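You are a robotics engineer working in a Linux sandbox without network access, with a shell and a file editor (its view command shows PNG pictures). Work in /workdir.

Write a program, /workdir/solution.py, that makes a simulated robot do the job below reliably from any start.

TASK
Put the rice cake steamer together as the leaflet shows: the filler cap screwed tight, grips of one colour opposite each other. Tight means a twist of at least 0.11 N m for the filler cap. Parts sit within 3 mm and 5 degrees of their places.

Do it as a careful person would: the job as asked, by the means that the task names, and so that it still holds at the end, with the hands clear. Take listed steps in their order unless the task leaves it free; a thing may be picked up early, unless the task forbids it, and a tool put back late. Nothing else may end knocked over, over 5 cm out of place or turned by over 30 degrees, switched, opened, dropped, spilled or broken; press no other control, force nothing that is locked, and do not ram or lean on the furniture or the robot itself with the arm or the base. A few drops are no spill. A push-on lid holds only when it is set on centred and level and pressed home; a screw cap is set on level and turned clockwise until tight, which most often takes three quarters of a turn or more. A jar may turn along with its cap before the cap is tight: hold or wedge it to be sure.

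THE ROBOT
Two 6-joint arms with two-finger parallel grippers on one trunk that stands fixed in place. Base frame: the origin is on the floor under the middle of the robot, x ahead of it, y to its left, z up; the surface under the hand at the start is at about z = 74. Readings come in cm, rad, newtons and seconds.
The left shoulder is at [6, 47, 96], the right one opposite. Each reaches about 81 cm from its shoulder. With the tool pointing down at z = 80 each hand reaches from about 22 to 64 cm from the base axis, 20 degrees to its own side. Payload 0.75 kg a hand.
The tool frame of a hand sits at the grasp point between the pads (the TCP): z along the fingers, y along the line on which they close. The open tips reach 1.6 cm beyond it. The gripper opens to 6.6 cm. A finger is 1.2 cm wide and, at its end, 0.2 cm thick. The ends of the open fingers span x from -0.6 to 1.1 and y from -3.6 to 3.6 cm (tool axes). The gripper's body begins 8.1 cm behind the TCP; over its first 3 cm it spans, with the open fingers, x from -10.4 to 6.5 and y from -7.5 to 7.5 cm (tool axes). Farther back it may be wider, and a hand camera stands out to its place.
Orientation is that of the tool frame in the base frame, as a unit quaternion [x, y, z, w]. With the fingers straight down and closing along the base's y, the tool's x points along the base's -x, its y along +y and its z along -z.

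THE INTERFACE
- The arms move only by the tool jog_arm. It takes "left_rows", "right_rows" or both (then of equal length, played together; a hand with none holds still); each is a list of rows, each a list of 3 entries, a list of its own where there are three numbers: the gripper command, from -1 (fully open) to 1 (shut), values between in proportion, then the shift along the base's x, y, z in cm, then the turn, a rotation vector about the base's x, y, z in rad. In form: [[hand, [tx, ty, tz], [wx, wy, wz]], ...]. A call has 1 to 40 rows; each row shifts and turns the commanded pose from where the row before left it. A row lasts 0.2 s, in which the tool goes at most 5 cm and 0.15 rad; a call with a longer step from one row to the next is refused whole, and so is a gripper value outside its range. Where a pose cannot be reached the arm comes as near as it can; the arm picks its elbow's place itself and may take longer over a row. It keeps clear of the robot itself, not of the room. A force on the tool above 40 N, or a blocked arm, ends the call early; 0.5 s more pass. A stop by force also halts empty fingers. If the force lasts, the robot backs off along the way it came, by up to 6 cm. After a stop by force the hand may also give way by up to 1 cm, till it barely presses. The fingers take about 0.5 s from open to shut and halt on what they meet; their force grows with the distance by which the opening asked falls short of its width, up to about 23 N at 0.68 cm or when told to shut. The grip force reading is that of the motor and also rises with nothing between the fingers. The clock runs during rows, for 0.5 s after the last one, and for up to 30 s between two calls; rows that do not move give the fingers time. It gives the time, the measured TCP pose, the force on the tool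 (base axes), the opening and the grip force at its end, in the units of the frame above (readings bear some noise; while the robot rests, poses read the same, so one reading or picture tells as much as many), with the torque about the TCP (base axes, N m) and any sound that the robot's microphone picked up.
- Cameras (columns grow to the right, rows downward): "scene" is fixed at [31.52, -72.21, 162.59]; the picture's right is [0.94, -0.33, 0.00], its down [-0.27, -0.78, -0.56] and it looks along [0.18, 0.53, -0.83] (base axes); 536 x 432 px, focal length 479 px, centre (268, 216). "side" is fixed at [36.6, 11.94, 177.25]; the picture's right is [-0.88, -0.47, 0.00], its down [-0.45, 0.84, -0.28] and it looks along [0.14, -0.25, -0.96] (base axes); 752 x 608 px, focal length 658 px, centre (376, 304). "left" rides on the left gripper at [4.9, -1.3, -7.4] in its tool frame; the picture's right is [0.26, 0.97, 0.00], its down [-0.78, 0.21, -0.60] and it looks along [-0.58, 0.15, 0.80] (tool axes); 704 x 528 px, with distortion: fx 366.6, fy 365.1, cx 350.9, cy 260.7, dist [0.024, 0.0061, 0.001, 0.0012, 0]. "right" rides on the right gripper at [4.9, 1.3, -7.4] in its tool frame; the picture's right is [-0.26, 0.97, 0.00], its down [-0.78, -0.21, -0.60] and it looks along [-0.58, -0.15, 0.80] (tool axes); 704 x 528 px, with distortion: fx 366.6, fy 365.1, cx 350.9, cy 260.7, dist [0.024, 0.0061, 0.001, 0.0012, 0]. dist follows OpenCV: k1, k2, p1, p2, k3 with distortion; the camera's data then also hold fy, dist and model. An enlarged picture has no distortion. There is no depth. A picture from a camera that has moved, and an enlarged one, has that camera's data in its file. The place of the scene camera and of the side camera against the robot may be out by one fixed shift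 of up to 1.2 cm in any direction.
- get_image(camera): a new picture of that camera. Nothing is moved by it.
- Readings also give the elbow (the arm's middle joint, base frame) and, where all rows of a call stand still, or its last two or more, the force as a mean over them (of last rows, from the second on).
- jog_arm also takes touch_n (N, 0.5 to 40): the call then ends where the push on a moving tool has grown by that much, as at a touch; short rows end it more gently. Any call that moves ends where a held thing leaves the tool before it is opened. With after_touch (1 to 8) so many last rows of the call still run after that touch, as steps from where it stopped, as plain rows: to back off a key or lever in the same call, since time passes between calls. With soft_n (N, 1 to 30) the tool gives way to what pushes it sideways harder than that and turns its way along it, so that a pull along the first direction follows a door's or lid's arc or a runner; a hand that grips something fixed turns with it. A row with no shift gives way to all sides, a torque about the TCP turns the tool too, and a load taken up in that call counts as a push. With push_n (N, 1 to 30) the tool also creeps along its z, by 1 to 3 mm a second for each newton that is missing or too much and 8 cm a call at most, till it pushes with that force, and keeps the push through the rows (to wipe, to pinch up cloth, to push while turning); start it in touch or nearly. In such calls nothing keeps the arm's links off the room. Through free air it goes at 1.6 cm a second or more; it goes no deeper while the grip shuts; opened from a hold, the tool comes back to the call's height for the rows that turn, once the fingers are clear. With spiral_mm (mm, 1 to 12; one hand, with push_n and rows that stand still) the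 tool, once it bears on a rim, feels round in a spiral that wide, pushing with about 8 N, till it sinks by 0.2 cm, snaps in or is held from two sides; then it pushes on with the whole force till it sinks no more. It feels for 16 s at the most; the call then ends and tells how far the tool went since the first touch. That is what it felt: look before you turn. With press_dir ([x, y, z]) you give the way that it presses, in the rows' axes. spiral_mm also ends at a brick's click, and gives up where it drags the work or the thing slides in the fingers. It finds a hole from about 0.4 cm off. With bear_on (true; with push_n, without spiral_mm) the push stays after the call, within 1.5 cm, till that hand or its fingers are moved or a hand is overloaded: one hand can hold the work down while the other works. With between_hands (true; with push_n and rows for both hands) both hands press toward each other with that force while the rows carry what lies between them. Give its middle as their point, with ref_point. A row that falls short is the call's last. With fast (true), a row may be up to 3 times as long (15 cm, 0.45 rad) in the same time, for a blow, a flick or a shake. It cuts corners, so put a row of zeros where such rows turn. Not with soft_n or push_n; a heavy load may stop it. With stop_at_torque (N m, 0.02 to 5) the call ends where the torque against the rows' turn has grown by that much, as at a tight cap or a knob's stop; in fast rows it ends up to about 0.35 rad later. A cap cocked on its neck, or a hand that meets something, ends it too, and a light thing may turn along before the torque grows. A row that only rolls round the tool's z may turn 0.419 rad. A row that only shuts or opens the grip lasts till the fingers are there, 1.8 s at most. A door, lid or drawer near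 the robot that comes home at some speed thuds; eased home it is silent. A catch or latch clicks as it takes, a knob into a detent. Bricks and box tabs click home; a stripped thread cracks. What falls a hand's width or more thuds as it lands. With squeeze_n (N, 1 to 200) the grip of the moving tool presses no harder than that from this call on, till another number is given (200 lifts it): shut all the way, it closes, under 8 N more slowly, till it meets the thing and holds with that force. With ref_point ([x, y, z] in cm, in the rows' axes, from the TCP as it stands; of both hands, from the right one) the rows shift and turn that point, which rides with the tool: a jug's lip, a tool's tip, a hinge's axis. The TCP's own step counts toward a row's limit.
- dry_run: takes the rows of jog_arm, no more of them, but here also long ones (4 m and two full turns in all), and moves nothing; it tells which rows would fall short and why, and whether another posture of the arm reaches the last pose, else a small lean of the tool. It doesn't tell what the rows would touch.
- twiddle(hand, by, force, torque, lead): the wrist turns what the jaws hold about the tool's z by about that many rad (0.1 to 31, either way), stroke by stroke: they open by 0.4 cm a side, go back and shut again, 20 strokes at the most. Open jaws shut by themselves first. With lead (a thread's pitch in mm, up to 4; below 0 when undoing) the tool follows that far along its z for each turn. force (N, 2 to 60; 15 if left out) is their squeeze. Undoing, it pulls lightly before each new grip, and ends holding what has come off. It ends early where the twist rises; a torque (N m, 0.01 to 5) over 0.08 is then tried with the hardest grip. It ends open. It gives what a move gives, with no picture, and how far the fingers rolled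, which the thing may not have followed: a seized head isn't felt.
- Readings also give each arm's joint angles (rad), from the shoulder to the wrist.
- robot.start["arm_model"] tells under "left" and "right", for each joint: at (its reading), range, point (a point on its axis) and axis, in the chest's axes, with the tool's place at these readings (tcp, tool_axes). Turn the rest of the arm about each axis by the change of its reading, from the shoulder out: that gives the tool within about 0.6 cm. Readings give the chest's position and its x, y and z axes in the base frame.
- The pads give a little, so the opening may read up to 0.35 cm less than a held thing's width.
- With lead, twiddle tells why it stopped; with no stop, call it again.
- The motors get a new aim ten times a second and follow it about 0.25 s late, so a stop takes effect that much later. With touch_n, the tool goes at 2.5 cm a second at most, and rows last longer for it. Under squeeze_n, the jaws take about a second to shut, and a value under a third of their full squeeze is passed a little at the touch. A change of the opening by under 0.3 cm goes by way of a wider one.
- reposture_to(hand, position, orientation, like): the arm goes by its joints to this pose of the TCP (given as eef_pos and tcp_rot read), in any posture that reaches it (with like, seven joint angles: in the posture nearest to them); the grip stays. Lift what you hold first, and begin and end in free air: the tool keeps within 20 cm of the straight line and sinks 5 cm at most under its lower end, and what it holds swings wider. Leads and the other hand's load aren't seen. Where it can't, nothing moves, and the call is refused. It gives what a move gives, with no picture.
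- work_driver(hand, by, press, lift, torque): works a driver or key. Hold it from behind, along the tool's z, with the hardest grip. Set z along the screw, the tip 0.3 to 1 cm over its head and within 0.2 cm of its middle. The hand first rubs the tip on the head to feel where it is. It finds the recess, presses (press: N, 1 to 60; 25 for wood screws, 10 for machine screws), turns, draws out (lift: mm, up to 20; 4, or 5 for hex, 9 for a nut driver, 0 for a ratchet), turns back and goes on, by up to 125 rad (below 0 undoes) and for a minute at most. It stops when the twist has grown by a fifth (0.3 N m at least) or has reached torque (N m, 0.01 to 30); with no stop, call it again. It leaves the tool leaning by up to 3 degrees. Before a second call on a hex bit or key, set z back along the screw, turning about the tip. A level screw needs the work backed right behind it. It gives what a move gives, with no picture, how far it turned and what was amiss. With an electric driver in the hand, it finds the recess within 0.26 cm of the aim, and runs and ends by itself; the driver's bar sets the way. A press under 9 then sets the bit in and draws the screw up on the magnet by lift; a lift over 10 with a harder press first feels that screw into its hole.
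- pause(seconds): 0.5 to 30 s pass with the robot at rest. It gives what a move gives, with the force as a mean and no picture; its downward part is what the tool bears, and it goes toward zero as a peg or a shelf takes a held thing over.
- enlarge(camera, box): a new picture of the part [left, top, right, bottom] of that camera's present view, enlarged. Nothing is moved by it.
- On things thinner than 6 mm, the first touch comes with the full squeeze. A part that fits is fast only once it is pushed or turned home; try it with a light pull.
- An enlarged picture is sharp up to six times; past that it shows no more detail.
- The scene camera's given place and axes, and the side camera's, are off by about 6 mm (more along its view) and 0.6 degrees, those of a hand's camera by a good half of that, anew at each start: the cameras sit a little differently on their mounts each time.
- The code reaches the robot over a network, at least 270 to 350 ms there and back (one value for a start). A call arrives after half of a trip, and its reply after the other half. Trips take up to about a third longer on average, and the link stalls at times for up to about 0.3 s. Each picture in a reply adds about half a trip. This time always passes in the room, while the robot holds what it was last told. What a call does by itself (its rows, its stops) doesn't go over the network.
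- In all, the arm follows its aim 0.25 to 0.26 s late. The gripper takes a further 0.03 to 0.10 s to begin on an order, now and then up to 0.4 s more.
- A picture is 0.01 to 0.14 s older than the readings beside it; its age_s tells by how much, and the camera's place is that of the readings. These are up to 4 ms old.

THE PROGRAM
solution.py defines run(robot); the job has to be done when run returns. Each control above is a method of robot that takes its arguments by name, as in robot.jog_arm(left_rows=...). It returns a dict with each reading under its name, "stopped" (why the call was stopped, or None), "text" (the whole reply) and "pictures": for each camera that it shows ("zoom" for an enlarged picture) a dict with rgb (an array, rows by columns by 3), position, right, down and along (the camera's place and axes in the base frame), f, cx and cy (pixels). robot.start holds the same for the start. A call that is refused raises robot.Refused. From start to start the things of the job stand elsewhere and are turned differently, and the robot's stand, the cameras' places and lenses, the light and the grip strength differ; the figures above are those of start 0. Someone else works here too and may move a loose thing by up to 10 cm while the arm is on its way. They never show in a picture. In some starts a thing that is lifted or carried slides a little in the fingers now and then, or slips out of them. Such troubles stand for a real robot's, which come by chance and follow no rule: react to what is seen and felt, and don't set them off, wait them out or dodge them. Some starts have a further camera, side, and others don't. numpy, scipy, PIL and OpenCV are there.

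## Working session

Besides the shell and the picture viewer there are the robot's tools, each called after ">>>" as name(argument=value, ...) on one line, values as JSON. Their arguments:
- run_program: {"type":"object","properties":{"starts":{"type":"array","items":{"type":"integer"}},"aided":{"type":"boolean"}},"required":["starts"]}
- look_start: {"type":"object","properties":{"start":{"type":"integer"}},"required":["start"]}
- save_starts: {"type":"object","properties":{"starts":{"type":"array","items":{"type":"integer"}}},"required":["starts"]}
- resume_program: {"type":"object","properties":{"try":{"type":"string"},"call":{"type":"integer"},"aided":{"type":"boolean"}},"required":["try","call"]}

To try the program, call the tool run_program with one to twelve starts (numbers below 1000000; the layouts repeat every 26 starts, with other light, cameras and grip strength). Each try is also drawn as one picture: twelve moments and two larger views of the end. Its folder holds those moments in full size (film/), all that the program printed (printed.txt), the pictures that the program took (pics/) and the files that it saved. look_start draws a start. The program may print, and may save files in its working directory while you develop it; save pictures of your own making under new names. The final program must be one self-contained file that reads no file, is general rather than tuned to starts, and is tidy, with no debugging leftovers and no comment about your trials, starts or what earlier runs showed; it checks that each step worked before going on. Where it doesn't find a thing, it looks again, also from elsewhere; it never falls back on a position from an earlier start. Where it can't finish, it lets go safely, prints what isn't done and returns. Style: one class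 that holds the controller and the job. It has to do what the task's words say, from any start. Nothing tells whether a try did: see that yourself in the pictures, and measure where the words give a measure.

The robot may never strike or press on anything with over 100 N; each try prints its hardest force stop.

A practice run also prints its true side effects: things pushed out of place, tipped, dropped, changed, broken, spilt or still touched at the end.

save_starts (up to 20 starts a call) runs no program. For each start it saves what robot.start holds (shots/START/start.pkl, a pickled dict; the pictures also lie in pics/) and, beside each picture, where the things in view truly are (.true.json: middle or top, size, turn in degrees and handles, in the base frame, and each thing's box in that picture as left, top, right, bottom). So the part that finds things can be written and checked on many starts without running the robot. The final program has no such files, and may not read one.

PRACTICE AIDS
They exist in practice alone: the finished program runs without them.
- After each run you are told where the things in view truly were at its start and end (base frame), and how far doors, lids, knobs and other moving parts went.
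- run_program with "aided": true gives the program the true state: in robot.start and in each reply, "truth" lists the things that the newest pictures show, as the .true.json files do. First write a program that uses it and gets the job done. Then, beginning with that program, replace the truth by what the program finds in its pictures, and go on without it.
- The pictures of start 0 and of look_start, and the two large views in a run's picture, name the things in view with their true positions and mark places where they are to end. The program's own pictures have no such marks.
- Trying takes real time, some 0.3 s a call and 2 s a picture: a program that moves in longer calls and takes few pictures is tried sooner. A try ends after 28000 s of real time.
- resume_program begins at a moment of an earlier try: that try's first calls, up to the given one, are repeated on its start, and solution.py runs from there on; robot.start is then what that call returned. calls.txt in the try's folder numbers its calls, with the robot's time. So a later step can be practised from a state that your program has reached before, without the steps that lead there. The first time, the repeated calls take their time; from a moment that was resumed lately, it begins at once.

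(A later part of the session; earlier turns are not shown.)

>>> run_program(starts=[101,102,103,104,105,106,107,108,109,110,111,112], aided=true)

```text
start 101: the program ran to its end; ended at 1781 s after 818 calls; force stops 0; side effects: none; picture: runs/018_start101/film.png
truly, at the start (base frame, cm): steamer pot middle [68.5, -18.4, 78.2], turned 172.0 degrees; splash guard middle [70.0, -45.1, 75.3], turned -180.0 degrees; steamer lid middle [67.8, 14.0, 76.9], turned -86.0 degrees; rubber seal middle [49.2, 6.8, 74.6], turned 57.0 degrees; bamboo tube middle [49.0, -35.1, 81.2], turned -87.0 degrees; woven grip middle [46.3, 20.5, 76.7], turned -15.0 degrees; rubber seal middle [44.7, -15.3, 74.6], turned 135.0 degrees; bamboo tube middle [49.4, -41.1, 81.2], turned -87.0 degrees; woven grip middle [53.6, 39.6, 76.7], turned 153.0 degrees; rubber seal middle [47.8, -5.0, 74.6], turned -81.0 degrees; bamboo tube middle [49.8, -47.1, 81.2], turned -87.0 degrees; woven grip middle [54.4, 29.0, 76.7], turned -15.0 degrees; rubber seal middle [52.7, -14.7, 74.6], turned 79.0 degrees; bamboo tube middle [50.1, -53.1, 81.2], turned -87.0 degrees; woven grip middle [77.7, 35.8, 76.7], turned -134.0 degrees; filler cap middle [51.3, -25.3, 74.9], turned -92.0 degrees
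truly, at the end (base frame, cm): steamer pot middle [50.0, -67.6, 78.2], turned 159.0 degrees; splash guard middle [49.9, -67.6, 79.9], turned -174.0 degrees; steamer lid middle [50.1, -67.7, 84.4], turned 180.0 degrees; rubber seal middle [46.0, -71.7, 83.5], turned 11.0 degrees; bamboo tube middle [45.9, -63.5, 90.1], turned -127.0 degrees; woven grip middle [54.2, -71.8, 86.8], turned -40.0 degrees; rubber seal middle [54.2, -63.6, 83.5], turned 113.0 degrees; bamboo tube middle [46.0, -71.8, 90.1], turned -164.0 degrees; woven grip middle [54.3, -63.6, 86.8], turned 16.0 degrees; rubber seal middle [54.2, -71.8, 83.5], turned -157.0 degrees; bamboo tube middle [54.3, -63.6, 90.1], turned -103.0 degrees; woven grip middle [46.0, -63.6, 86.8], turned -120.0 degrees; rubber seal middle [46.0, -63.6, 83.5], turned 21.0 degrees; bamboo tube middle [54.2, -71.8, 90.1], turned -118.0 degrees; woven grip middle [46.0, -71.8, 86.8], turned 88.0 degrees; filler cap middle [50.1, -67.7, 84.5], turned 2.0 degrees
Setback: the lid has left the fingers
The steamer is put together.

start 102: the program ran to its end; ended at 1680 s after 817 calls; force stops 0; side effects: none; picture: runs/018_start102/film.png
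truly, at the start (base frame, cm): steamer pot middle [56.4, -2.6, 78.2], turned -77.0 degrees; splash guard middle [57.0, -27.8, 75.3], turned -6.0 degrees; steamer lid middle [62.1, 39.1, 76.9], turned -116.0 degrees; rubber seal middle [33.4, 42.3, 74.6], turned 86.0 degrees; bamboo tube middle [35.8, -24.6, 81.2], turned -99.0 degrees; woven grip middle [40.0, 16.2, 76.7], turned -56.0 degrees; rubber seal middle [38.1, 22.3, 74.6], turned 93.0 degrees; bamboo tube middle [34.9, -30.6, 81.2], turned -99.0 degrees; woven grip middle [41.1, 52.5, 76.7], turned -145.0 degrees; rubber seal middle [39.1, -13.5, 74.6], turned -32.0 degrees; bamboo tube middle [33.9, -36.5, 81.2], turned -99.0 degrees; woven grip middle [49.2, 17.5, 76.7], turned -152.0 degrees; rubber seal middle [36.8, 8.2, 74.6], turned -86.0 degrees; bamboo tube middle [33.0, -42.4, 81.2], turned -99.0 degrees; woven grip middle [61.1, 13.8, 76.7], turned 134.0 degrees; filler cap middle [30.0, -9.8, 74.9], turned 58.0 degrees
truly, at the end (base frame, cm): steamer pot middle [53.3, -37.9, 78.2], turned -77.0 degrees; splash guard middle [53.4, -37.9, 79.9], turned 13.0 degrees; steamer lid middle [53.3, -37.8, 84.4], turned 79.0 degrees; rubber seal middle [48.5, -41.0, 83.5], turned -10.0 degrees; bamboo tube middle [48.5, -41.0, 90.1], turned -129.0 degrees; woven grip middle [56.5, -42.6, 86.8], turned -105.0 degrees; rubber seal middle [50.0, -33.0, 83.5], turned -38.0 degrees; bamboo tube middle [56.6, -42.6, 90.1], turned -125.0 degrees; woven grip middle [48.5, -41.0, 86.8], turned 98.0 degrees; rubber seal middle [58.1, -34.5, 83.5], turned -64.0 degrees; bamboo tube middle [58.1, -34.5, 90.1], turned -126.0 degrees; woven grip middle [49.9, -33.0, 86.8], turned 156.0 degrees; rubber seal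 middle [56.5, -42.6, 83.5], turned -178.0 degrees; bamboo tube middle [50.0, -33.0, 90.1], turned -86.0 degrees; woven grip middle [58.1, -34.4, 86.8], turned 11.0 degrees; filler cap middle [53.3, -37.8, 84.5], turned 133.0 degrees
The steamer is put together.

start 103: the program ran to its end; ended at 1756 s after 805 calls; force stops 0; side effects: none; picture: runs/018_start103/film.png
truly, at the start (base frame, cm): steamer pot middle [60.5, -15.9, 78.2], turned -73.0 degrees; splash guard middle [63.0, -44.9, 75.3], turned 93.0 degrees; steamer lid middle [61.3, 16.1, 76.9], turned -89.0 degrees; rubber seal middle [42.8, 13.6, 74.6], turned -86.0 degrees; bamboo tube middle [45.3, -36.2, 81.2], turned -82.0 degrees; woven grip middle [42.2, -14.9, 76.7], turned -53.0 degrees; rubber seal middle [38.5, -7.1, 74.6], turned -84.0 degrees; bamboo tube middle [46.2, -42.1, 81.2], turned -82.0 degrees; woven grip middle [46.7, 24.0, 76.7], turned 177.0 degrees; rubber seal middle [35.1, -23.0, 74.6], turned -163.0 degrees; bamboo tube middle [47.0, -48.1, 81.2], turned -82.0 degrees; woven grip middle [36.8, 21.6, 76.7], turned 114.0 degrees; rubber seal middle [42.6, 1.6, 74.6], turned 108.0 degrees; bamboo tube middle [47.8, -54.0, 81.2], turned -82.0 degrees; woven grip middle [64.4, 31.5, 76.7], turned -103.0 degrees; filler cap middle [44.2, -24.4, 74.9], turned 169.0 degrees
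truly, at the end (base frame, cm): steamer pot middle [47.0, -71.2, 78.2], turned -82.0 degrees; splash guard middle [47.1, -71.1, 79.9], turned 87.0 degrees; steamer lid middle [47.2, -71.2, 84.4], turned 131.0 degrees; rubber seal middle [41.4, -70.9, 83.5], turned 175.0 degrees; bamboo tube middle [41.4, -70.8, 90.1], turned -134.0 degrees; woven grip middle [46.7, -77.0, 86.8], turned -97.0 degrees; rubber seal middle [47.6, -65.4, 83.5], turned 140.0 degrees; bamboo tube middle [47.5, -65.5, 90.1], turned -111.0 degrees; woven grip middle [53.0, -71.5, 86.8], turned 14.0 degrees; rubber seal middle [53.0, -71.6, 83.5], turned 132.0 degrees; bamboo tube middle [46.8, -77.0, 90.1], turned -83.0 degrees; woven grip middle [47.5, -65.5, 86.8], turned 43.0 degrees; rubber seal middle [46.8, -77.0, 83.5], turned -5.0 degrees; bamboo tube middle [53.0, -71.6, 90.1], turned -107.0 degrees; woven grip middle [41.4, -70.7, 86.8], turned 137.0 degrees; filler cap middle [47.2, -71.2, 84.5], turned -123.0 degrees
The steamer is put together.

start 104: the program ran to its end; ended at 2636 s after 1226 calls; force stops 0; side effects: none; picture: runs/018_start104/film.png
truly, at the start (base frame, cm): steamer pot middle [65.7, -18.4, 78.2], turned 173.0 degrees; splash guard middle [75.0, -48.0, 75.3], turned 144.0 degrees; steamer lid middle [67.1, 6.5, 76.9], turned 4.0 degrees; rubber seal middle [41.0, -22.0, 74.6], turned -89.0 degrees; bamboo tube middle [44.5, -37.6, 81.2], turned -80.0 degrees; woven grip middle [44.6, -28.4, 76.7], turned -86.0 degrees; rubber seal middle [44.0, 9.9, 74.6], turned -147.0 degrees; bamboo tube middle [45.5, -43.5, 81.2], turned -80.0 degrees; woven grip middle [50.4, -1.0, 76.7], turned -93.0 degrees; rubber seal middle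 [43.5, -1.0, 74.6], turned 78.0 degrees; bamboo tube middle [46.5, -49.4, 81.2], turned -80.0 degrees; woven grip middle [55.2, 22.4, 76.7], turned 52.0 degrees; rubber seal middle [50.8, -24.0, 74.6], turned 10.0 degrees; bamboo tube middle [47.5, -55.3, 81.2], turned -80.0 degrees; woven grip middle [42.2, 21.7, 76.7], turned -77.0 degrees; filler cap middle [43.6, -13.8, 74.9], turned 135.0 degrees
truly, at the end (base frame, cm): steamer pot middle [46.1, -72.4, 78.2], turned 175.0 degrees; splash guard middle [46.1, -72.3, 79.9], turned 165.0 degrees; steamer lid middle [46.0, -72.5, 84.4], turned -93.0 degrees; rubber seal middle [49.9, -76.8, 83.5], turned -119.0 degrees; bamboo tube middle [42.1, -68.2, 90.1], turned -124.0 degrees; woven grip middle [49.9, -76.8, 86.8], turned -73.0 degrees; rubber seal middle [42.2, -68.2, 83.5], turned 125.0 degrees; bamboo tube middle [41.7, -76.3, 90.1], turned -89.0 degrees; woven grip middle [50.2, -68.7, 86.8], turned 170.0 degrees; rubber seal middle [41.7, -76.4, 83.5], turned -76.0 degrees; bamboo tube middle [50.3, -68.6, 90.1], turned -69.0 degrees; woven grip middle [39.4, -5.8, 76.7], turned 10.0 degrees; rubber seal middle [50.3, -68.5, 83.5], turned -8.0 degrees; bamboo tube middle [50.0, -76.8, 90.1], turned -80.0 degrees; woven grip middle [41.7, -76.3, 86.8], turned 151.0 degrees; filler cap middle [46.0, -72.5, 84.5], turned -167.0 degrees
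Setback: the seal is not where it was
Setback: the tube is not where it was
Setback: the tube is not where it was
Setback: the tube is not where it was
Setback: the tube is not where it was
Setback: the tube is not where it was
Setback: the tube is not where it was
Setback: the tube is not where it was
Setback: the tube is not where it was
Setback: the tube is not where it was
Setback: the tube is not where it was
Setback: the tube is not where it was
Setback: the tube is not where it was
Setback: the tube is not where it was
Not done: grip

start 105: the program ran to its end; ended at 1698 s after 800 calls; force stops 0; side effects: none; picture: runs/018_start105/film.png
truly, at the start (base frame, cm): steamer pot middle [59.8, -20.3, 78.2], turned 86.0 degrees; splash guard middle [65.3, -52.3, 75.3], turned -170.0 degrees; steamer lid middle [65.8, 7.8, 76.9], turned -102.0 degrees; rubber seal middle [46.5, 1.6, 74.6], turned -143.0 degrees; bamboo tube middle [44.9, -37.5, 81.2], turned -92.0 degrees; woven grip middle [48.4, -5.6, 76.7], turned -150.0 degrees; rubber seal middle [48.9, 12.7, 74.6], turned -169.0 degrees; bamboo tube middle [44.7, -43.5, 81.2], turned -92.0 degrees; woven grip middle [61.4, 32.0, 76.7], turned 86.0 degrees; rubber seal middle [43.9, -16.4, 74.6], turned 146.0 degrees; bamboo tube middle [44.4, -49.5, 81.2], turned -92.0 degrees; woven grip middle [48.0, 35.1, 76.7], turned 115.0 degrees; rubber seal middle [40.6, -6.1, 74.6], turned 130.0 degrees; bamboo tube middle [44.2, -55.4, 81.2], turned -92.0 degrees; woven grip middle [43.2, 11.8, 76.7], turned -90.0 degrees; filler cap middle [44.2, -27.4, 74.9], turned 95.0 degrees
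truly, at the end (base frame, cm): steamer pot middle [61.8, -44.6, 78.2], turned 83.0 degrees; splash guard middle [61.8, -44.6, 79.9], turned -143.0 degrees; steamer lid middle [61.9, -44.5, 84.4], turned 169.0 degrees; rubber seal middle [58.7, -39.7, 83.5], turned 141.0 degrees; bamboo tube middle [58.7, -39.7, 90.1], turned -95.0 degrees; woven grip middle [66.7, -41.2, 86.8], turned 173.0 degrees; rubber seal middle [57.1, -47.8, 83.5], turned 98.0 degrees; bamboo tube middle [66.7, -41.3, 90.1], turned -97.0 degrees; woven grip middle [58.7, -39.7, 86.8], turned -36.0 degrees; rubber seal middle [65.1, -49.4, 83.5], turned 91.0 degrees; bamboo tube middle [65.2, -49.3, 90.1], turned -89.0 degrees; woven grip middle [57.1, -47.8, 86.8], turned 23.0 degrees; rubber seal middle [66.7, -41.3, 83.5], turned 84.0 degrees; bamboo tube middle [57.1, -47.8, 90.1], turned -81.0 degrees; woven grip middle [65.2, -49.3, 86.8], turned -120.0 degrees; filler cap middle [61.9, -44.5, 84.5], turned 103.0 degrees
The steamer is put together.

start 106: the program ran to its end; ended at 1525 s after 726 calls; force stops 0; side effects: none; picture: runs/018_start106/film.png
truly, at the start (base frame, cm): steamer pot middle [59.1, -7.8, 78.2], turned -106.0 degrees; splash guard middle [71.3, -43.0, 75.3], turned -82.0 degrees; steamer lid middle [58.0, 16.8, 76.9], turned 85.0 degrees; rubber seal middle [42.7, -10.2, 74.6], turned -65.0 degrees; bamboo tube middle [42.7, -37.7, 81.2], turned -81.0 degrees; woven grip middle [35.5, 8.4, 76.7], turned -65.0 degrees; rubber seal middle [37.2, 17.9, 74.6], turned 43.0 degrees; bamboo tube middle [43.6, -43.7, 81.2], turned -81.0 degrees; woven grip middle [52.5, 47.2, 76.7], turned 110.0 degrees; rubber seal middle [37.0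, -18.1, 74.6], turned -145.0 degrees; bamboo tube middle [44.5, -49.6, 81.2], turned -81.0 degrees; woven grip middle [46.6, 34.2, 76.7], turned -126.0 degrees; rubber seal middle [58.2, -27.8, 74.6], turned 1.0 degrees; bamboo tube middle [45.4, -55.5, 81.2], turned -81.0 degrees; woven grip middle [38.3, -0.1, 76.7], turned 154.0 degrees; filler cap middle [32.9, -34.4, 74.9], turned -14.0 degrees
truly, at the end (base frame, cm): steamer pot middle [56.2, -28.3, 78.2], turned -90.0 degrees; splash guard middle [56.2, -28.3, 79.9], turned -66.0 degrees; steamer lid middle [56.2, -28.2, 84.4], turned 51.0 degrees; rubber seal middle [56.9, -33.9, 83.5], turned -36.0 degrees; bamboo tube middle [62.0, -27.5, 90.1], turned -80.0 degrees; woven grip middle [55.6, -22.4, 86.8], turned -160.0 degrees; rubber seal middle [50.5, -28.7, 83.5], turned -32.0 degrees; bamboo tube middle [55.7, -22.4, 90.1], turned -38.0 degrees; woven grip middle [50.4, -28.8, 86.8], turned -10.0 degrees; rubber seal middle [62.0, -27.5, 83.5], turned -169.0 degrees; bamboo tube middle [56.9, -33.9, 90.1], turned -52.0 degrees; woven grip middle [56.9, -33.9, 86.8], turned -162.0 degrees; rubber seal middle [55.6, -22.4, 83.5], turned 47.0 degrees; bamboo tube middle [50.4, -28.8, 90.1], turned -49.0 degrees; woven grip middle [62.0, -27.6, 86.8], turned 120.0 degrees; filler cap middle [56.2, -28.2, 84.5], turned 122.0 degrees
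The steamer is put together.

start 107: the program ran to its end; ended at 1682 s after 777 calls; force stops 0; side effects: none; picture: runs/018_start107/film.png
truly, at the start (base frame, cm): steamer pot middle [58.1, -1.0, 78.2], turned 115.0 degrees; splash guard middle [54.9, -33.3, 75.3], turned 5.0 degrees; steamer lid middle [65.4, 39.4, 76.9], turned 76.0 degrees; rubber seal middle [34.3, -17.8, 74.6], turned 74.0 degrees; bamboo tube middle [38.9, -28.5, 81.2], turned -95.0 degrees; woven grip middle [34.9, 3.9, 76.7], turned 154.0 degrees; rubber seal middle [65.7, -19.2, 74.6], turned 79.0 degrees; bamboo tube middle [38.4, -34.5, 81.2], turned -95.0 degrees; woven grip middle [37.8, 11.9, 76.7], turned -122.0 degrees; rubber seal middle [47.1, -18.4, 74.6], turned 175.0 degrees; bamboo tube middle [37.8, -40.5, 81.2], turned -95.0 degrees; woven grip middle [48.7, 47.4, 76.7], turned -26.0 degrees; rubber seal middle [44.7, 27.4, 74.6], turned 112.0 degrees; bamboo tube middle [37.3, -46.5, 81.2], turned -95.0 degrees; woven grip middle [45.5, 20.8, 76.7], turned 41.0 degrees; filler cap middle [39.8, -3.2, 74.9], turned -36.0 degrees
truly, at the end (base frame, cm): steamer pot middle [57.7, -38.6, 78.2], turned 103.0 degrees; splash guard middle [57.8, -38.6, 79.9], turned 18.0 degrees; steamer lid middle [57.8, -38.5, 84.4], turned -92.0 degrees; rubber seal middle [62.1, -34.6, 83.5], turned 31.0 degrees; bamboo tube middle [53.9, -34.3, 90.1], turned -118.0 degrees; woven grip middle [61.8, -42.9, 86.8], turned 134.0 degrees; rubber seal middle [54.0, -34.3, 83.5], turned 45.0 degrees; bamboo tube middle [62.1, -34.6, 90.1], turned -141.0 degrees; woven grip middle [62.2, -34.6, 86.8], turned 137.0 degrees; rubber seal middle [61.8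, -42.8, 83.5], turned 116.0 degrees; bamboo tube middle [61.8, -42.8, 90.1], turned -97.0 degrees; woven grip middle [53.9, -34.3, 86.8], turned -102.0 degrees; rubber seal middle [53.6, -42.5, 83.5], turned 55.0 degrees; bamboo tube middle [53.6, -42.5, 90.1], turned -95.0 degrees; woven grip middle [53.6, -42.6, 86.8], turned -13.0 degrees; filler cap middle [57.8, -38.5, 84.5], turned 77.0 degrees
The steamer is put together.

start 108: the program ran to its end; ended at 1802 s after 885 calls; force stops 0; side effects: none; picture: runs/018_start108/film.png
truly, at the start (base frame, cm): steamer pot middle [63.2, 7.7, 78.2], turned 149.0 degrees; splash guard middle [69.4, -19.8, 75.3], turned 2.0 degrees; steamer lid middle [65.3, 46.0, 76.9], turned -21.0 degrees; rubber seal middle [47.1, 42.1, 74.6], turned -126.0 degrees; bamboo tube middle [42.3, -18.1, 81.2], turned -89.0 degrees; woven grip middle [54.1, 28.9, 76.7], turned -98.0 degrees; rubber seal middle [45.5, 29.7, 74.6], turned 47.0 degrees; bamboo tube middle [42.4, -24.1, 81.2], turned -89.0 degrees; woven grip middle [40.0, 18.4, 76.7], turned 87.0 degrees; rubber seal middle [42.1, -0.6, 74.6], turned -86.0 degrees; bamboo tube middle [42.4, -30.1, 81.2], turned -89.0 degrees; woven grip middle [68.3, 27.3, 76.7], turned -10.0 degrees; rubber seal middle [41.9, -8.6, 74.6], turned -22.0 degrees; bamboo tube middle [42.5, -36.1, 81.2], turned -89.0 degrees; woven grip middle [48.6, 51.1, 76.7], turned 12.0 degrees; filler cap middle [52.6, -21.2, 74.9], turned -128.0 degrees
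truly, at the end (base frame, cm): steamer pot middle [59.1, -45.1, 78.2], turned 153.0 degrees; splash guard middle [59.1, -45.2, 79.9], turned -31.0 degrees; steamer lid middle [59.1, -44.9, 84.4], turned -98.0 degrees; rubber seal middle [54.5, -48.5, 83.5], turned 154.0 degrees; bamboo tube middle [54.5, -48.4, 90.1], turned -134.0 degrees; woven grip middle [63.8, -41.5, 86.8], turned -168.0 degrees; rubber seal middle [55.7, -40.3, 83.5], turned -77.0 degrees; bamboo tube middle [55.6, -40.3, 90.1], turned -115.0 degrees; woven grip middle [62.7, -49.6, 86.8], turned 39.0 degrees; rubber seal middle [63.8, -41.4, 83.5], turned -129.0 degrees; bamboo tube middle [62.6, -49.6, 90.1], turned -112.0 degrees; woven grip middle [54.5, -48.5, 86.8], turned -79.0 degrees; rubber seal middle [62.7, -49.5, 83.5], turned -95.0 degrees; bamboo tube middle [63.8, -41.5, 90.1], turned -100.0 degrees; woven grip middle [55.6, -40.4, 86.8], turned -68.0 degrees; filler cap middle [59.1, -44.9, 84.5], turned -13.0 degrees
The steamer is put together.

start 109: the program ran to its end; ended at 1695 s after 800 calls; force stops 0; side effects: none; picture: runs/018_start109/film.png
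truly, at the start (base frame, cm): steamer pot middle [57.6, -8.6, 78.2], turned -92.0 degrees; splash guard middle [59.1, -47.6, 75.3], turned -50.0 degrees; steamer lid middle [60.7, 15.9, 76.9], turned -169.0 degrees; rubber seal middle [41.3, -9.8, 74.6], turned 167.0 degrees; bamboo tube middle [41.4, -30.3, 81.2], turned -94.0 degrees; woven grip middle [40.8, 4.5, 76.7], turned -58.0 degrees; rubber seal middle [33.3, 6.4, 74.6], turned -142.0 degrees; bamboo tube middle [40.9, -36.3, 81.2], turned -94.0 degrees; woven grip middle [41.2, 23.7, 76.7], turned 108.0 degrees; rubber seal middle [33.7, -15.3, 74.6], turned -172.0 degrees; bamboo tube middle [40.5, -42.3, 81.2], turned -94.0 degrees; woven grip middle [51.5, 34.0, 76.7], turned -44.0 degrees; rubber seal middle [65.4, -30.5, 74.6], turned -65.0 degrees; bamboo tube middle [40.1, -48.3, 81.2], turned -94.0 degrees; woven grip middle [49.1, 41.2, 76.7], turned 52.0 degrees; filler cap middle [33.8, -21.9, 74.9], turned 143.0 degrees
truly, at the end (base frame, cm): steamer pot middle [57.6, -44.8, 78.2], turned -101.0 degrees; splash guard middle [57.6, -44.8, 79.9], turned -26.0 degrees; steamer lid middle [57.6, -44.9, 84.4], turned 67.0 degrees; rubber seal middle [59.7, -50.3, 83.5], turned 81.0 degrees; bamboo tube middle [52.2, -47.1, 90.1], turned -118.0 degrees; woven grip middle [59.8, -50.2, 86.8], turned -70.0 degrees; rubber seal middle [52.2, -47.1, 83.5], turned 153.0 degrees; bamboo tube middle [55.3, -39.5, 90.1], turned -116.0 degrees; woven grip middle [63.0, -42.7, 86.8], turned 27.0 degrees; rubber seal middle [62.9, -42.7, 83.5], turned 143.0 degrees; bamboo tube middle [63.0, -42.7, 90.1], turned -87.0 degrees; woven grip middle [55.2, -39.5, 86.8], turned -125.0 degrees; rubber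 seal middle [55.3, -39.6, 83.5], turned -142.0 degrees; bamboo tube middle [59.7, -50.3, 90.1], turned -99.0 degrees; woven grip middle [52.2, -47.2, 86.8], turned -46.0 degrees; filler cap middle [57.6, -44.9, 84.5], turned -128.0 degrees
Setback: the grip is not where it was
The steamer is put together.

start 110: the program ran to its end; ended at 355 s after 153 calls; force stops 0; side effects: none; picture: runs/018_start110/film.png
truly, at the start (base frame, cm): steamer pot middle [57.9, -1.9, 78.2], turned 102.0 degrees; splash guard middle [58.2, -30.3, 75.3], turned 138.0 degrees; steamer lid middle [61.5, 23.1, 76.9], turned 4.0 degrees; rubber seal middle [41.9, 45.3, 74.6], turned -169.0 degrees; bamboo tube middle [36.4, -24.5, 81.2], turned -82.0 degrees; woven grip middle [39.6, 20.2, 76.7], turned 43.0 degrees; rubber seal middle [41.0, 2.1, 74.6], turned -155.0 degrees; bamboo tube middle [37.3, -30.4, 81.2], turned -82.0 degrees; woven grip middle [59.8, 40.2, 76.7], turned -104.0 degrees; rubber seal middle [39.2, -11.9, 74.6], turned 89.0 degrees; bamboo tube middle [38.1, -36.3, 81.2], turned -82.0 degrees; woven grip middle [46.7, 17.6, 76.7], turned -56.0 degrees; rubber seal middle [41.3, -5.5, 74.6], turned -100.0 degrees; bamboo tube middle [39.0, -42.3, 81.2], turned -82.0 degrees; woven grip middle [49.7, 46.2, 76.7], turned -163.0 degrees; filler cap middle [34.3, -5.0, 74.9], turned 6.0 degrees
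truly, at the end (base frame, cm): steamer pot middle [54.6, -8.8, 78.2], turned 100.0 degrees; splash guard middle [57.5, -26.9, 79.4], turned 144.0 degrees; steamer lid middle [61.5, 23.1, 76.9], turned 4.0 degrees; rubber seal middle [41.9, 45.3, 74.6], turned -169.0 degrees; bamboo tube middle [36.4, -24.5, 81.2], turned -82.0 degrees; woven grip middle [39.6, 20.2, 76.7], turned 43.0 degrees; rubber seal middle [41.0, 2.1, 74.6], turned -155.0 degrees; bamboo tube middle [37.3, -30.4, 81.2], turned -82.0 degrees; woven grip middle [59.8, 40.2, 76.7], turned -104.0 degrees; rubber seal middle [39.2, -11.9, 74.6], turned 89.0 degrees; bamboo tube middle [38.1, -36.3, 81.2], turned -82.0 degrees; woven grip middle [46.7, 17.6, 76.7], turned -56.0 degrees; rubber seal middle [41.3, -5.5, 74.6], turned -100.0 degrees; bamboo tube middle [39.0, -42.3, 81.2], turned -82.0 degrees; woven grip middle [49.7, 46.2, 76.7], turned -163.0 degrees; filler cap middle [34.3, -5.0, 74.9], turned 6.0 degrees
Setback: the guard has left the fingers
Cannot go on: the guard is nowhere to be seen
Not done: guard, lid, cap, seal, seal, seal, seal, tube, tube, tube, tube, grip, grip, grip, grip

start 111: the program ran to its end; ended at 918 s after 441 calls; force stops 2, the hardest at 41 N; side effects: none; picture: runs/018_start111/film.png
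truly, at the start (base frame, cm): steamer pot middle [56.5, -17.8, 78.2], turned 172.0 degrees; splash guard middle [67.7, -49.4, 75.3], turned -21.0 degrees; steamer lid middle [70.4, 24.6, 76.9], turned 49.0 degrees; rubber seal middle [41.1, -2.8, 74.6], turned 12.0 degrees; bamboo tube middle [45.9, -41.7, 81.2], turned -89.0 degrees; woven grip middle [51.5, 38.5, 76.7], turned 33.0 degrees; rubber seal middle [43.6, 11.4, 74.6], turned 6.0 degrees; bamboo tube middle [46.1, -47.7, 81.2], turned -89.0 degrees; woven grip middle [50.5, 0.2, 76.7], turned 154.0 degrees; rubber seal middle [40.9, -11.6, 74.6], turned 41.0 degrees; bamboo tube middle [46.2, -53.7, 81.2], turned -89.0 degrees; woven grip middle [45.5, 19.3, 76.7], turned 67.0 degrees; rubber seal middle [40.7, -25.3, 74.6], turned -86.0 degrees; bamboo tube middle [46.4, -59.7, 81.2], turned -89.0 degrees; woven grip middle [63.4, 1.5, 76.7], turned -57.0 degrees; filler cap middle [39.8, 5.2, 74.9], turned -28.0 degrees
truly, at the end (base frame, cm): steamer pot middle [59.0, -22.7, 78.2], turned 172.0 degrees; splash guard middle [58.9, -22.8, 79.9], turned 3.0 degrees; steamer lid middle [60.7, -47.3, 79.6], turned -38.0 degrees; rubber seal middle [41.1, -2.8, 74.6], turned 12.0 degrees; bamboo tube middle [45.9, -41.7, 81.2], turned -89.0 degrees; woven grip middle [51.5, 38.5, 76.7], turned 33.0 degrees; rubber seal middle [43.6, 11.4, 74.6], turned 6.0 degrees; bamboo tube middle [46.1, -47.7, 81.2], turned -89.0 degrees; woven grip middle [60.9, -40.0, 76.7], turned 104.0 degrees; rubber seal middle [40.9, -11.6, 74.6], turned 41.0 degrees; bamboo tube middle [46.2, -53.7, 81.2], turned -89.0 degrees; woven grip middle [45.5, 19.3, 76.7], turned 67.0 degrees; rubber seal middle [40.7, -25.3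, 74.6], turned -86.0 degrees; bamboo tube middle [46.4, -59.7, 81.2], turned -89.0 degrees; woven grip middle [39.2, -17.7, 76.7], turned -82.0 degrees; filler cap middle [60.7, -47.4, 79.7], turned 59.0 degrees
Setback: the cap does not sit in its place
Setback: the neck is not where it was
Setback: the right arm was stopped: stopped in row 7 (right hand): the force on the tool passed its limit at 41 N (the readings are from after the stop); the commanded pose is now the measured one
Setback: the right arm was stopped: stopped in row 6 (right hand): the force on the tool passed its limit at 40 N (the readings are from after the stop); the commanded pose is now the measured one
Setback: the cap is not where it was
Setback: the cap is not where it was
Setback: the cap is not where it was
Setback: the cap is not where it was
Setback: the cap is not where it was
Setback: the cap is not where it was
Setback: the cap is not where it was
Not done: cap, seal, seal, seal, seal, tube, tube, tube, tube, grip, grip, grip, grip

start 112: the program ran to its end; ended at 1861 s after 900 calls; force stops 0; side effects: none; picture: runs/018_start112/film.png
truly, at the start (base frame, cm): steamer pot middle [67.4, 13.5, 78.2], turned -96.0 degrees; splash guard middle [69.1, -10.2, 75.3], turned -100.0 degrees; steamer lid middle [70.2, 47.2, 76.9], turned 146.0 degrees; rubber seal middle [37.9, 21.9, 74.6], turned -49.0 degrees; bamboo tube middle [46.5, -5.3, 81.2], turned -82.0 degrees; woven grip middle [51.9, 18.4, 76.7], turned 139.0 degrees; rubber seal middle [64.5, 28.8, 74.6], turned -54.0 degrees; bamboo tube middle [47.3, -11.2, 81.2], turned -82.0 degrees; woven grip middle [44.2, 29.5, 76.7], turned 21.0 degrees; rubber seal middle [38.0, -5.1, 74.6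], turned 36.0 degrees; bamboo tube middle [48.1, -17.2, 81.2], turned -82.0 degrees; woven grip middle [45.7, 51.0, 76.7], turned 42.0 degrees; rubber seal middle [38.5, -18.5, 74.6], turned 16.0 degrees; bamboo tube middle [48.9, -23.1, 81.2], turned -82.0 degrees; woven grip middle [52.0, 30.7, 76.7], turned 12.0 degrees; filler cap middle [45.0, 5.5, 74.9], turned 47.0 degrees
truly, at the end (base frame, cm): steamer pot middle [53.3, -41.5, 78.2], turned -101.0 degrees; splash guard middle [53.3, -41.4, 79.9], turned -174.0 degrees; steamer lid middle [53.4, -41.6, 84.4], turned 38.0 degrees; rubber seal middle [52.7, -47.3, 83.5], turned -97.0 degrees; bamboo tube middle [47.7, -40.9, 90.1], turned -122.0 degrees; woven grip middle [59.3, -42.3, 86.8], turned 57.0 degrees; rubber seal middle [47.6, -40.8, 83.5], turned -138.0 degrees; bamboo tube middle [52.7, -47.3, 90.1], turned -126.0 degrees; woven grip middle [54.0, -35.9, 86.8], turned -77.0 degrees; rubber seal middle [54.1, -35.8, 83.5], turned -40.0 degrees; bamboo tube middle [54.1, -35.8, 90.1], turned -99.0 degrees; woven grip middle [47.7, -40.9, 86.8], turned -64.0 degrees; rubber seal middle [59.2, -42.3, 83.5], turned -56.0 degrees; bamboo tube middle [59.2, -42.3, 90.1], turned -104.0 degrees; woven grip middle [52.6, -47.3, 86.8], turned -89.0 degrees; filler cap middle [53.4, -41.6, 84.5], turned 69.0 degrees
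The steamer is put together.
```

```bash
cd /workdir && ls && wc -l src/*.py && cat tmp/mk.txt | tail -40 && ls runs | tail -20
```

```text
__pycache__
an1.py
an10.py
an11.py
an2.py
an3.py
an4.py
an5.py
an6.py
an7.py
an8.py
an9.py
base0.py
build.sh
data.py
dims.py
dims2.py
dims3.py
dims4.py
dump.py
e1.py
e2.py
e3.py
e4.py
ev.py
kin0.py
lay.py
lay2.py
lay3.py
mk.sh
mock.py
mont.py
pics
plan0.py
plan1.py
res.py
runs
rv.py
shots
solution.py
src
src_old3
src_old5
src_old6
start0
t1.py
t2.py
t3.py
tmp
tr.py
v1.py
v10.py
v11.py
v12.py
v13.py
v14.py
v15.py
v16.py
v17.py
v18.py
v19.py
v2.py
v20.py
v3.py
v4.py
v5.py
v6.py
v7.py
v8.py
v9.py
vis0.py
vt.py
  261 src/a_head.py
  442 src/b_vision.py
  944 src/c_ctrl.py
  101 src/dev.py
 1748 total
The steamer is put together.
== 6 cpu 82 rows 3180 calls 577 pics 192 hops 6 best 112 of 24 left 0 r:POT(57,-1)>(55,-9)c2 r:POT(55,-9)>(55,-39)c2 l:lid(61,23)>(54,0)t28 IN:lid/c3t28 [in seal seated seen 0.38] [in seal seated seen 0.38] [in seal seated seen 0.38] l:seal(41,45)>(35,-1)t0 [in seal seated seen 0.38] l:grip(39,20)>(37,-3)t10 l:grip(59,40)>(37,-3)t10 l:grip(49,46)>(37,-3)t10 l:grip(46,17)>(37,-3)t10
The steamer is put together.
== 7 cpu 82 rows 3078 calls 588 pics 195 hops 7 best 131 of 24 left 0 r:POT(56,-17)>(56,-24)c2 r:grip(50,0)>(58,-42)t20 l:grip(63,1)>(40,-18)t50 l:lid(70,24)>(54,1)t36 IN:lid/c3t28 r:cap(39,5)>(46,-8)t20 [in seal seated seen 0.38] [in seal seated seen 0.38] [in seal seated seen 0.38] l:seal(43,11)>(40,-6)t20 [in seal seated seen 0.31] IN:tube/c2t28 [in tube guide seen 0.57] l:grip(45,19)>(40,-6)t20 IN:grip/c7t28 [in grip guide seen 0.61] l:grip(51,38)>(40,-6)t20
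The steamer is put together.
== 8 cpu 121 rows 3814 calls 679 pics 223 hops 11 best 155 of 24 left 0 l:grip(51,18)>(38,1)t10 l:POT(67,13)>(58,11)c2 r:guard(69,-10)>(46,-41)t50 l:POT(58,11)>(62,-2)c3 r:POT(62,-2)>(62,-24)c3 r:POT(62,-24)>(60,-32)c2 r:POT(60,-32)>(52,-38)c2 l:lid(70,47)>(58,8)t20 l:seal(37,21)>(38,-12)t28 r:grip(38,1)>(38,-26)t10 r:cap(45,5)>(38,-34)t28 l:lid(58,8)>(42,10)t20 IN:lid/c4t28 [in seal seated seen 0.38] [in seal seated seen 0.31] [in seal seated seen 0.38] l:seal(64,28)>(38,-8)t20 l:grip(44,29)>(38,-2)t10 l:grip(45,51)>(38,-2)t10 l:grip(52,30)>(38,-6)t20
The steamer is put together.
== 9 cpu 85 rows 3535 calls 629 pics 207 hops 9 best 122 of 24 left 0 r:guard(60,-31)>(44,-63)t0 r:POT(60,-3)>(59,-44)c2 r:POT(59,-44)>(53,-54)c2 r:seal(37,-7)>(35,-18)t0 r:seal(44,0)>(51,-18)t10 l:lid(61,27)>(38,-1)t10 [in seal seated seen 0.38] IN:seal/c6t28 l:seal(34,18)>(35,-2)t10 [in seal seated seen 0.38] l:grip(46,33)>(35,-2)t10 l:grip(43,16)>(35,-2)t10 l:grip(56,41)>(35,-2)t10 l:grip(44,49)>(35,-2)t10
The steamer is put together.
== 10 cpu 58 rows 2929 calls 538 pics 180 hops 4 best 105 of 24 left 0 r:POT(56,-14)>(56,-39)c2 l:lid(56,8)>(54,1)t28 IN:lid/c4t28 [in seal seated seen 0.38] [in seal seated seen 0.38] [in seal seated seen 0.38] [in seal seated seen 0.38] IN:grip/c7t20 l:grip(36,18)>(35,-1)t10 l:grip(48,32)>(35,-1)t0 l:grip(46,25)>(35,-1)t10
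The steamer is put together.
== 11 cpu 74 rows 3437 calls 587 pics 196 hops 6 best 130 of 21 left 0 r:seal(60,-25)>(45,-11)t10 r:POT(63,-8)>(59,-13)c2 r:POT(59,-13)>(65,-37)c2 r:POT(65,-37)>(63,-59)c2 r:POT(63,-59)>(53,-67)c2 l:lid(67,18)>(58,-2)t44 IN:lid/c5t28 [in seal seated seen 0.38] [in seal seated seen 0.38] [in seal seated seen 0.38] [in seal seated seen 0.38] l:grip(46,22)>(45,-1)t20 IN:grip/c8t20 l:grip(45,14)>(45,-1)t20 l:grip(52,38)>(45,-1)t20 l:grip(46,28)>(45,-1)t20
The steamer is put together.
== 12 cpu 63 rows 3163 calls 579 pics 192 hops 6 best 130 of 24 left 0 [survey travel room -0.1 [ 55. 550.  -9. 500. 200.] other 71 lim (array([4]), array([-0.09,  0.51,  0.56, -0.1 ,  2.22, -0.54]))] r:seal(63,-30)>(47,-24)t10 r:cap(72,-32)>(53,-72)t28 r:POT(63,-13)>(65,-36)c2 r:POT(65,-36)>(57,-56)c2 r:grip(47,-15)>(55,-26)t0 l:lid(65,12)>(42,-11)t36 IN:seal/c8t10 [in seal seated seen 0.31] [in seal seated seen 0.38] [in seal seated seen 0.38] l:seal(47,17)>(39,-4)t10 [in seal seated seen 0.38] IN:grip/c9t20 [in grip guide seen 0.64] IN:grip/c5t28 [in grip guide seen 0.59] l:grip(52,25)>(39,-6)t20
The steamer is put together.
== 13 cpu 83 rows 3727 calls 652 pics 214 hops 10 best 138 of 24 left 0 r:seal(62,-9)>(40,-37)t28 l:POT(61,5)>(60,-5)c4 r:guard(66,-25)>(43,-54)t20 r:POT(60,-5)>(64,-43)c2 r:POT(64,-43)>(52,-49)c2 r:seal(47,-6)>(54,-23)t0 l:lid(64,30)>(53,-6)t44 r:cap(39,3)>(48,-9)t10 [in seal seated seen 0.38] [in seal seated seen 0.38] [in seal seated seen 0.38] l:seal(43,19)>(40,-3)t10 [in seal seated seen 0.38] l:grip(42,27)>(40,-1)t10 l:grip(43,11)>(40,-5)t20 l:grip(42,52)>(40,-1)t10 l:grip(66,46)>(40,-5)t20
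The steamer is put together.
== 14 cpu 78 rows 3276 calls 611 pics 202 hops 8 best 136 of 24 left 0 [survey travel room -0.1 [ 55. 550.  -9. 500. 200.] other 71 lim (array([4]), array([-0.09,  0.51,  0.56, -0.1 ,  2.22, -0.54]))] r:POT(64,-23)>(60,-26)c2 r:guard(76,-51)>(53,-73)t36 r:POT(60,-26)>(60,-46)c2 r:grip(42,1)>(54,-26)t10 r:cap(45,-8)>(39,-22)t0 l:lid(62,5)>(43,-7)t36 IN:seal/c7t28 [in seal seated seen 0.38] l:seal(40,22)>(40,-2)t10 [in seal seated seen 0.38] l:grip(44,14)>(40,-6)t20 IN:grip/c7t20 IN:grip/c6t20 [in grip guide seen 0.58] l:grip(42,28)>(40,-2)t10 l:grip(54,29)>(40,-6)t20
The steamer is put together.
== 15 cpu 70 rows 3093 calls 580 pics 192 hops 6 best 116 of 24 left 0 r:seal(50,-24)>(48,-43)t0 r:POT(59,3)>(59,-20)c3 r:POT(59,-20)>(53,-28)c2 l:lid(67,34)>(51,1)t20 IN:lid/c3t28 [in seal seated seen 0.38] [in seal seated seen 0.38] [in seal seated seen 0.38] [in seal seated seen 0.38] l:grip(45,37)>(37,-3)t10 IN:grip/c8t20 l:grip(42,30)>(37,-3)t10 l:grip(50,25)>(37,-3)t10 l:grip(51,47)>(37,-3)t10
The steamer is put together.
== 16 cpu 321 rows 3788 calls 672 pics 221 hops 11 best 161 of 24 left 0 l:grip(50,17)>(43,9)t0 l:POT(65,17)>(59,13)c2 r:guard(65,-6)>(56,-43)t44 l:POT(59,13)>(59,0)c3 r:cap(55,-27)>(42,-34)t0 r:POT(59,0)>(59,-20)c3 r:POT(59,-20)>(57,-40)c2 l:lid(69,44)>(58,0)t36 r:lid(58,0)>(60,-17)t36 [in seal seated seen 0.38] l:seal(44,19)>(43,1)t10 [in seal seated seen 0.38] l:seal(47,27)>(43,1)t10 [in seal seated seen 0.31] l:seal(42,35)>(43,1)t10 [in seal seated seen 0.38] l:grip(48,49)>(43,1)t10 IN:grip/c7t20 IN:grip/c5t28 [in grip guide seen 0.54] l:grip(49,37)>(43,1)t10 l:grip(45,60)>(43,1)t10
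The steamer is put together.
== 17 cpu 495 rows 3394 calls 608 pics 199 hops 7 best 125 of 24 left 0 l:POT(62,5)>(58,7)c2 l:POT(58,7)>(54,-6)c4 r:POT(54,-6)>(54,-38)c2 l:lid(63,40)>(53,-7)t44 l:cap(41,22)>(36,0)t0 [in seal seated seen 0.38] [in seal seated seen 0.38] IN:seal/c7t28 l:seal(35,29)>(36,0)t0 [in seal seated seen 0.38] l:grip(52,22)>(36,-2)t10 l:grip(48,42)>(36,-2)t10 l:grip(46,57)>(36,-2)t10 l:grip(70,23)>(44,-8)t36
The steamer is put together.
== 18 cpu 91 rows 3681 calls 647 pics 211 hops 9 best 145 of 24 left 0 l:POT(59,19)>(58,15)c2 l:POT(58,15)>(56,1)c3 r:guard(68,-15)>(41,-38)t36 r:POT(56,1)>(64,-32)c3 r:POT(64,-32)>(52,-38)c2 l:lid(55,41)>(57,-2)t44 IN:lid/c4t28 IN:seal/c11t28 [in seal seated seen 0.38] l:seal(37,14)>(34,4)t0 [in seal seated seen 0.38] l:seal(34,23)>(34,4)t0 [in seal seated seen 0.31] l:seal(45,20)>(34,4)t0 [in seal seated seen 0.38] l:grip(70,38)>(34,-11)t28 l:grip(37,56)>(34,-1)t0 l:grip(34,67)>(34,-3)t10 l:grip(49,57)>(34,-3)t10
The steamer is put together.
== 19 cpu 86 rows 3257 calls 591 pics 197 hops 7 best 123 of 24 left 0 r:POT(65,-14)>(60,-21)c2 r:POT(60,-21)>(58,-49)c2 r:grip(42,-7)>(55,-27)t0 r:seal(49,-6)>(53,-19)t10 r:seal(46,2)>(55,-67)t20 l:lid(66,11)>(50,-4)t36 [in seal seated seen 0.38] [in seal seated seen 0.38] IN:seal/c6t28 l:grip(42,22)>(43,0)t10 IN:grip/c8t20 [in grip guide seen 0.61] l:grip(47,16)>(43,-3)t20 l:grip(60,34)>(43,-3)t20
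The steamer is put together.
== 20 cpu 67 rows 3294 calls 610 pics 202 hops 8 best 120 of 24 left 0 [survey travel room -0.1 [ 55. 550.  -9. 500. 200.] other 71 lim (array([4]), array([-0.09,  0.51,  0.56, -0.1 ,  2.22, -0.54]))] r:cap(66,-33)>(56,-64)t20 r:POT(62,-14)>(62,-28)c2 r:seal(48,-29)>(40,-28)t0 r:POT(62,-28)>(52,-40)c2 r:seal(46,-13)>(54,-22)t0 r:grip(47,0)>(52,-58)t20 l:lid(70,16)>(42,-7)t44 [in seal seated seen 0.38] IN:seal/c6t28 [in seal seated seen 0.38] l:grip(39,19)>(38,-4)t10 l:grip(48,36)>(38,-4)t10 l:grip(43,26)>(38,-4)t10
The steamer is put together.
== 21 cpu 104 rows 3697 calls 656 pics 214 hops 10 best 137 of 24 left 0 r:guard(68,-20)>(43,-50)t36 l:POT(59,5)>(64,-3)c4 r:POT(64,-3)>(64,-41)c3 r:POT(64,-41)>(52,-49)c2 r:seal(45,4)>(60,-29)t20 r:cap(46,-4)>(40,-13)t10 l:lid(65,40)>(43,1)t10 [in seal seated seen 0.38] [in seal seated seen 0.38] l:seal(54,22)>(40,-5)t20 [in seal seated seen 0.38] l:seal(45,29)>(40,-3)t10 [in seal seated seen 0.38] l:grip(45,37)>(40,-1)t10 l:grip(75,22)>(40,-15)t50 l:grip(46,47)>(40,-1)t10 l:grip(39,54)>(40,-1)t10
The steamer is put together.
== 22 cpu 83 rows 3453 calls 591 pics 197 hops 7 best 124 of 24 left 0 r:guard(66,-37)>(42,-72)t10 r:POT(64,-15)>(59,-59)c2 r:POT(59,-59)>(51,-67)c2 r:seal(45,-9)>(39,-27)t0 r:grip(46,3)>(55,-27)t20 [hop lid put_down seen lid 0.32] l:lid(66,7)>(52,-8)t50 [in seal seated seen 0.31] [in seal seated seen 0.38] [in seal seated seen 0.38] IN:seal/c5t28 l:grip(49,10)>(39,-5)t20 l:grip(46,20)>(39,-5)t20 l:grip(42,27)>(39,-3)t10
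The steamer is put together.
== 23 cpu 68 rows 3557 calls 605 pics 202 hops 8 best 135 of 18 left 0 r:seal(49,6)>(45,-22)t36 r:seal(47,-5)>(53,-20)t10 r:guard(70,-45)>(48,-1)t20 r:POT(68,-18)>(63,-64)c2 r:POT(63,-64)>(53,-68)c2 l:lid(67,14)>(48,-1)t36 [in seal seated seen 0.38] [in seal seated seen 0.38] [in seal seated seen 0.38] [in seal seated seen 0.38] l:grip(53,39)>(45,-2)t20 IN:grip/c8t20 l:grip(46,20)>(45,-2)t20 l:grip(54,29)>(45,-2)t20 l:grip(77,35)>(45,-12)t44
The steamer is put together.
== 24 cpu 74 rows 3352 calls 615 pics 202 hops 8 best 115 of 24 left 0 r:POT(56,-2)>(47,-1)c2 r:seal(39,-13)>(33,-15)t0 r:POT(47,-1)>(53,-37)c2 l:lid(62,39)>(42,-4)t20 [in seal seated seen 0.38] l:seal(38,22)>(31,0)t0 [in seal seated seen 0.38] l:seal(33,42)>(31,0)t0 [in seal seated seen 0.38] l:grip(61,13)>(39,-5)t20 l:grip(40,16)>(31,0)t0 l:grip(49,17)>(31,0)t0 l:grip(41,52)>(31,0)t0
The steamer is put together.
== 25 cpu 68 rows 3069 calls 571 pics 190 hops 6 best 116 of 24 left 0 r:POT(60,-15)>(60,-43)c2 r:seal(42,1)>(52,-19)t10 l:lid(61,16)>(49,1)t20 IN:lid/c3t28 [in seal seated seen 0.38] [in seal seated seen 0.38] [in seal seated seen 0.38] l:seal(42,13)>(36,-3)t10 l:grip(46,23)>(36,-3)t10 IN:grip/c9t20 l:grip(36,21)>(36,-3)t10 l:grip(64,31)>(36,-3)t10
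015_start3
016_start0
016_start10
016_start13
016_start17
016_start3
016_start6
017_start17
018_start101
018_start102
018_start103
018_start104
018_start105
018_start106
018_start107
018_start108
018_start109
018_start110
018_start111
018_start112
```

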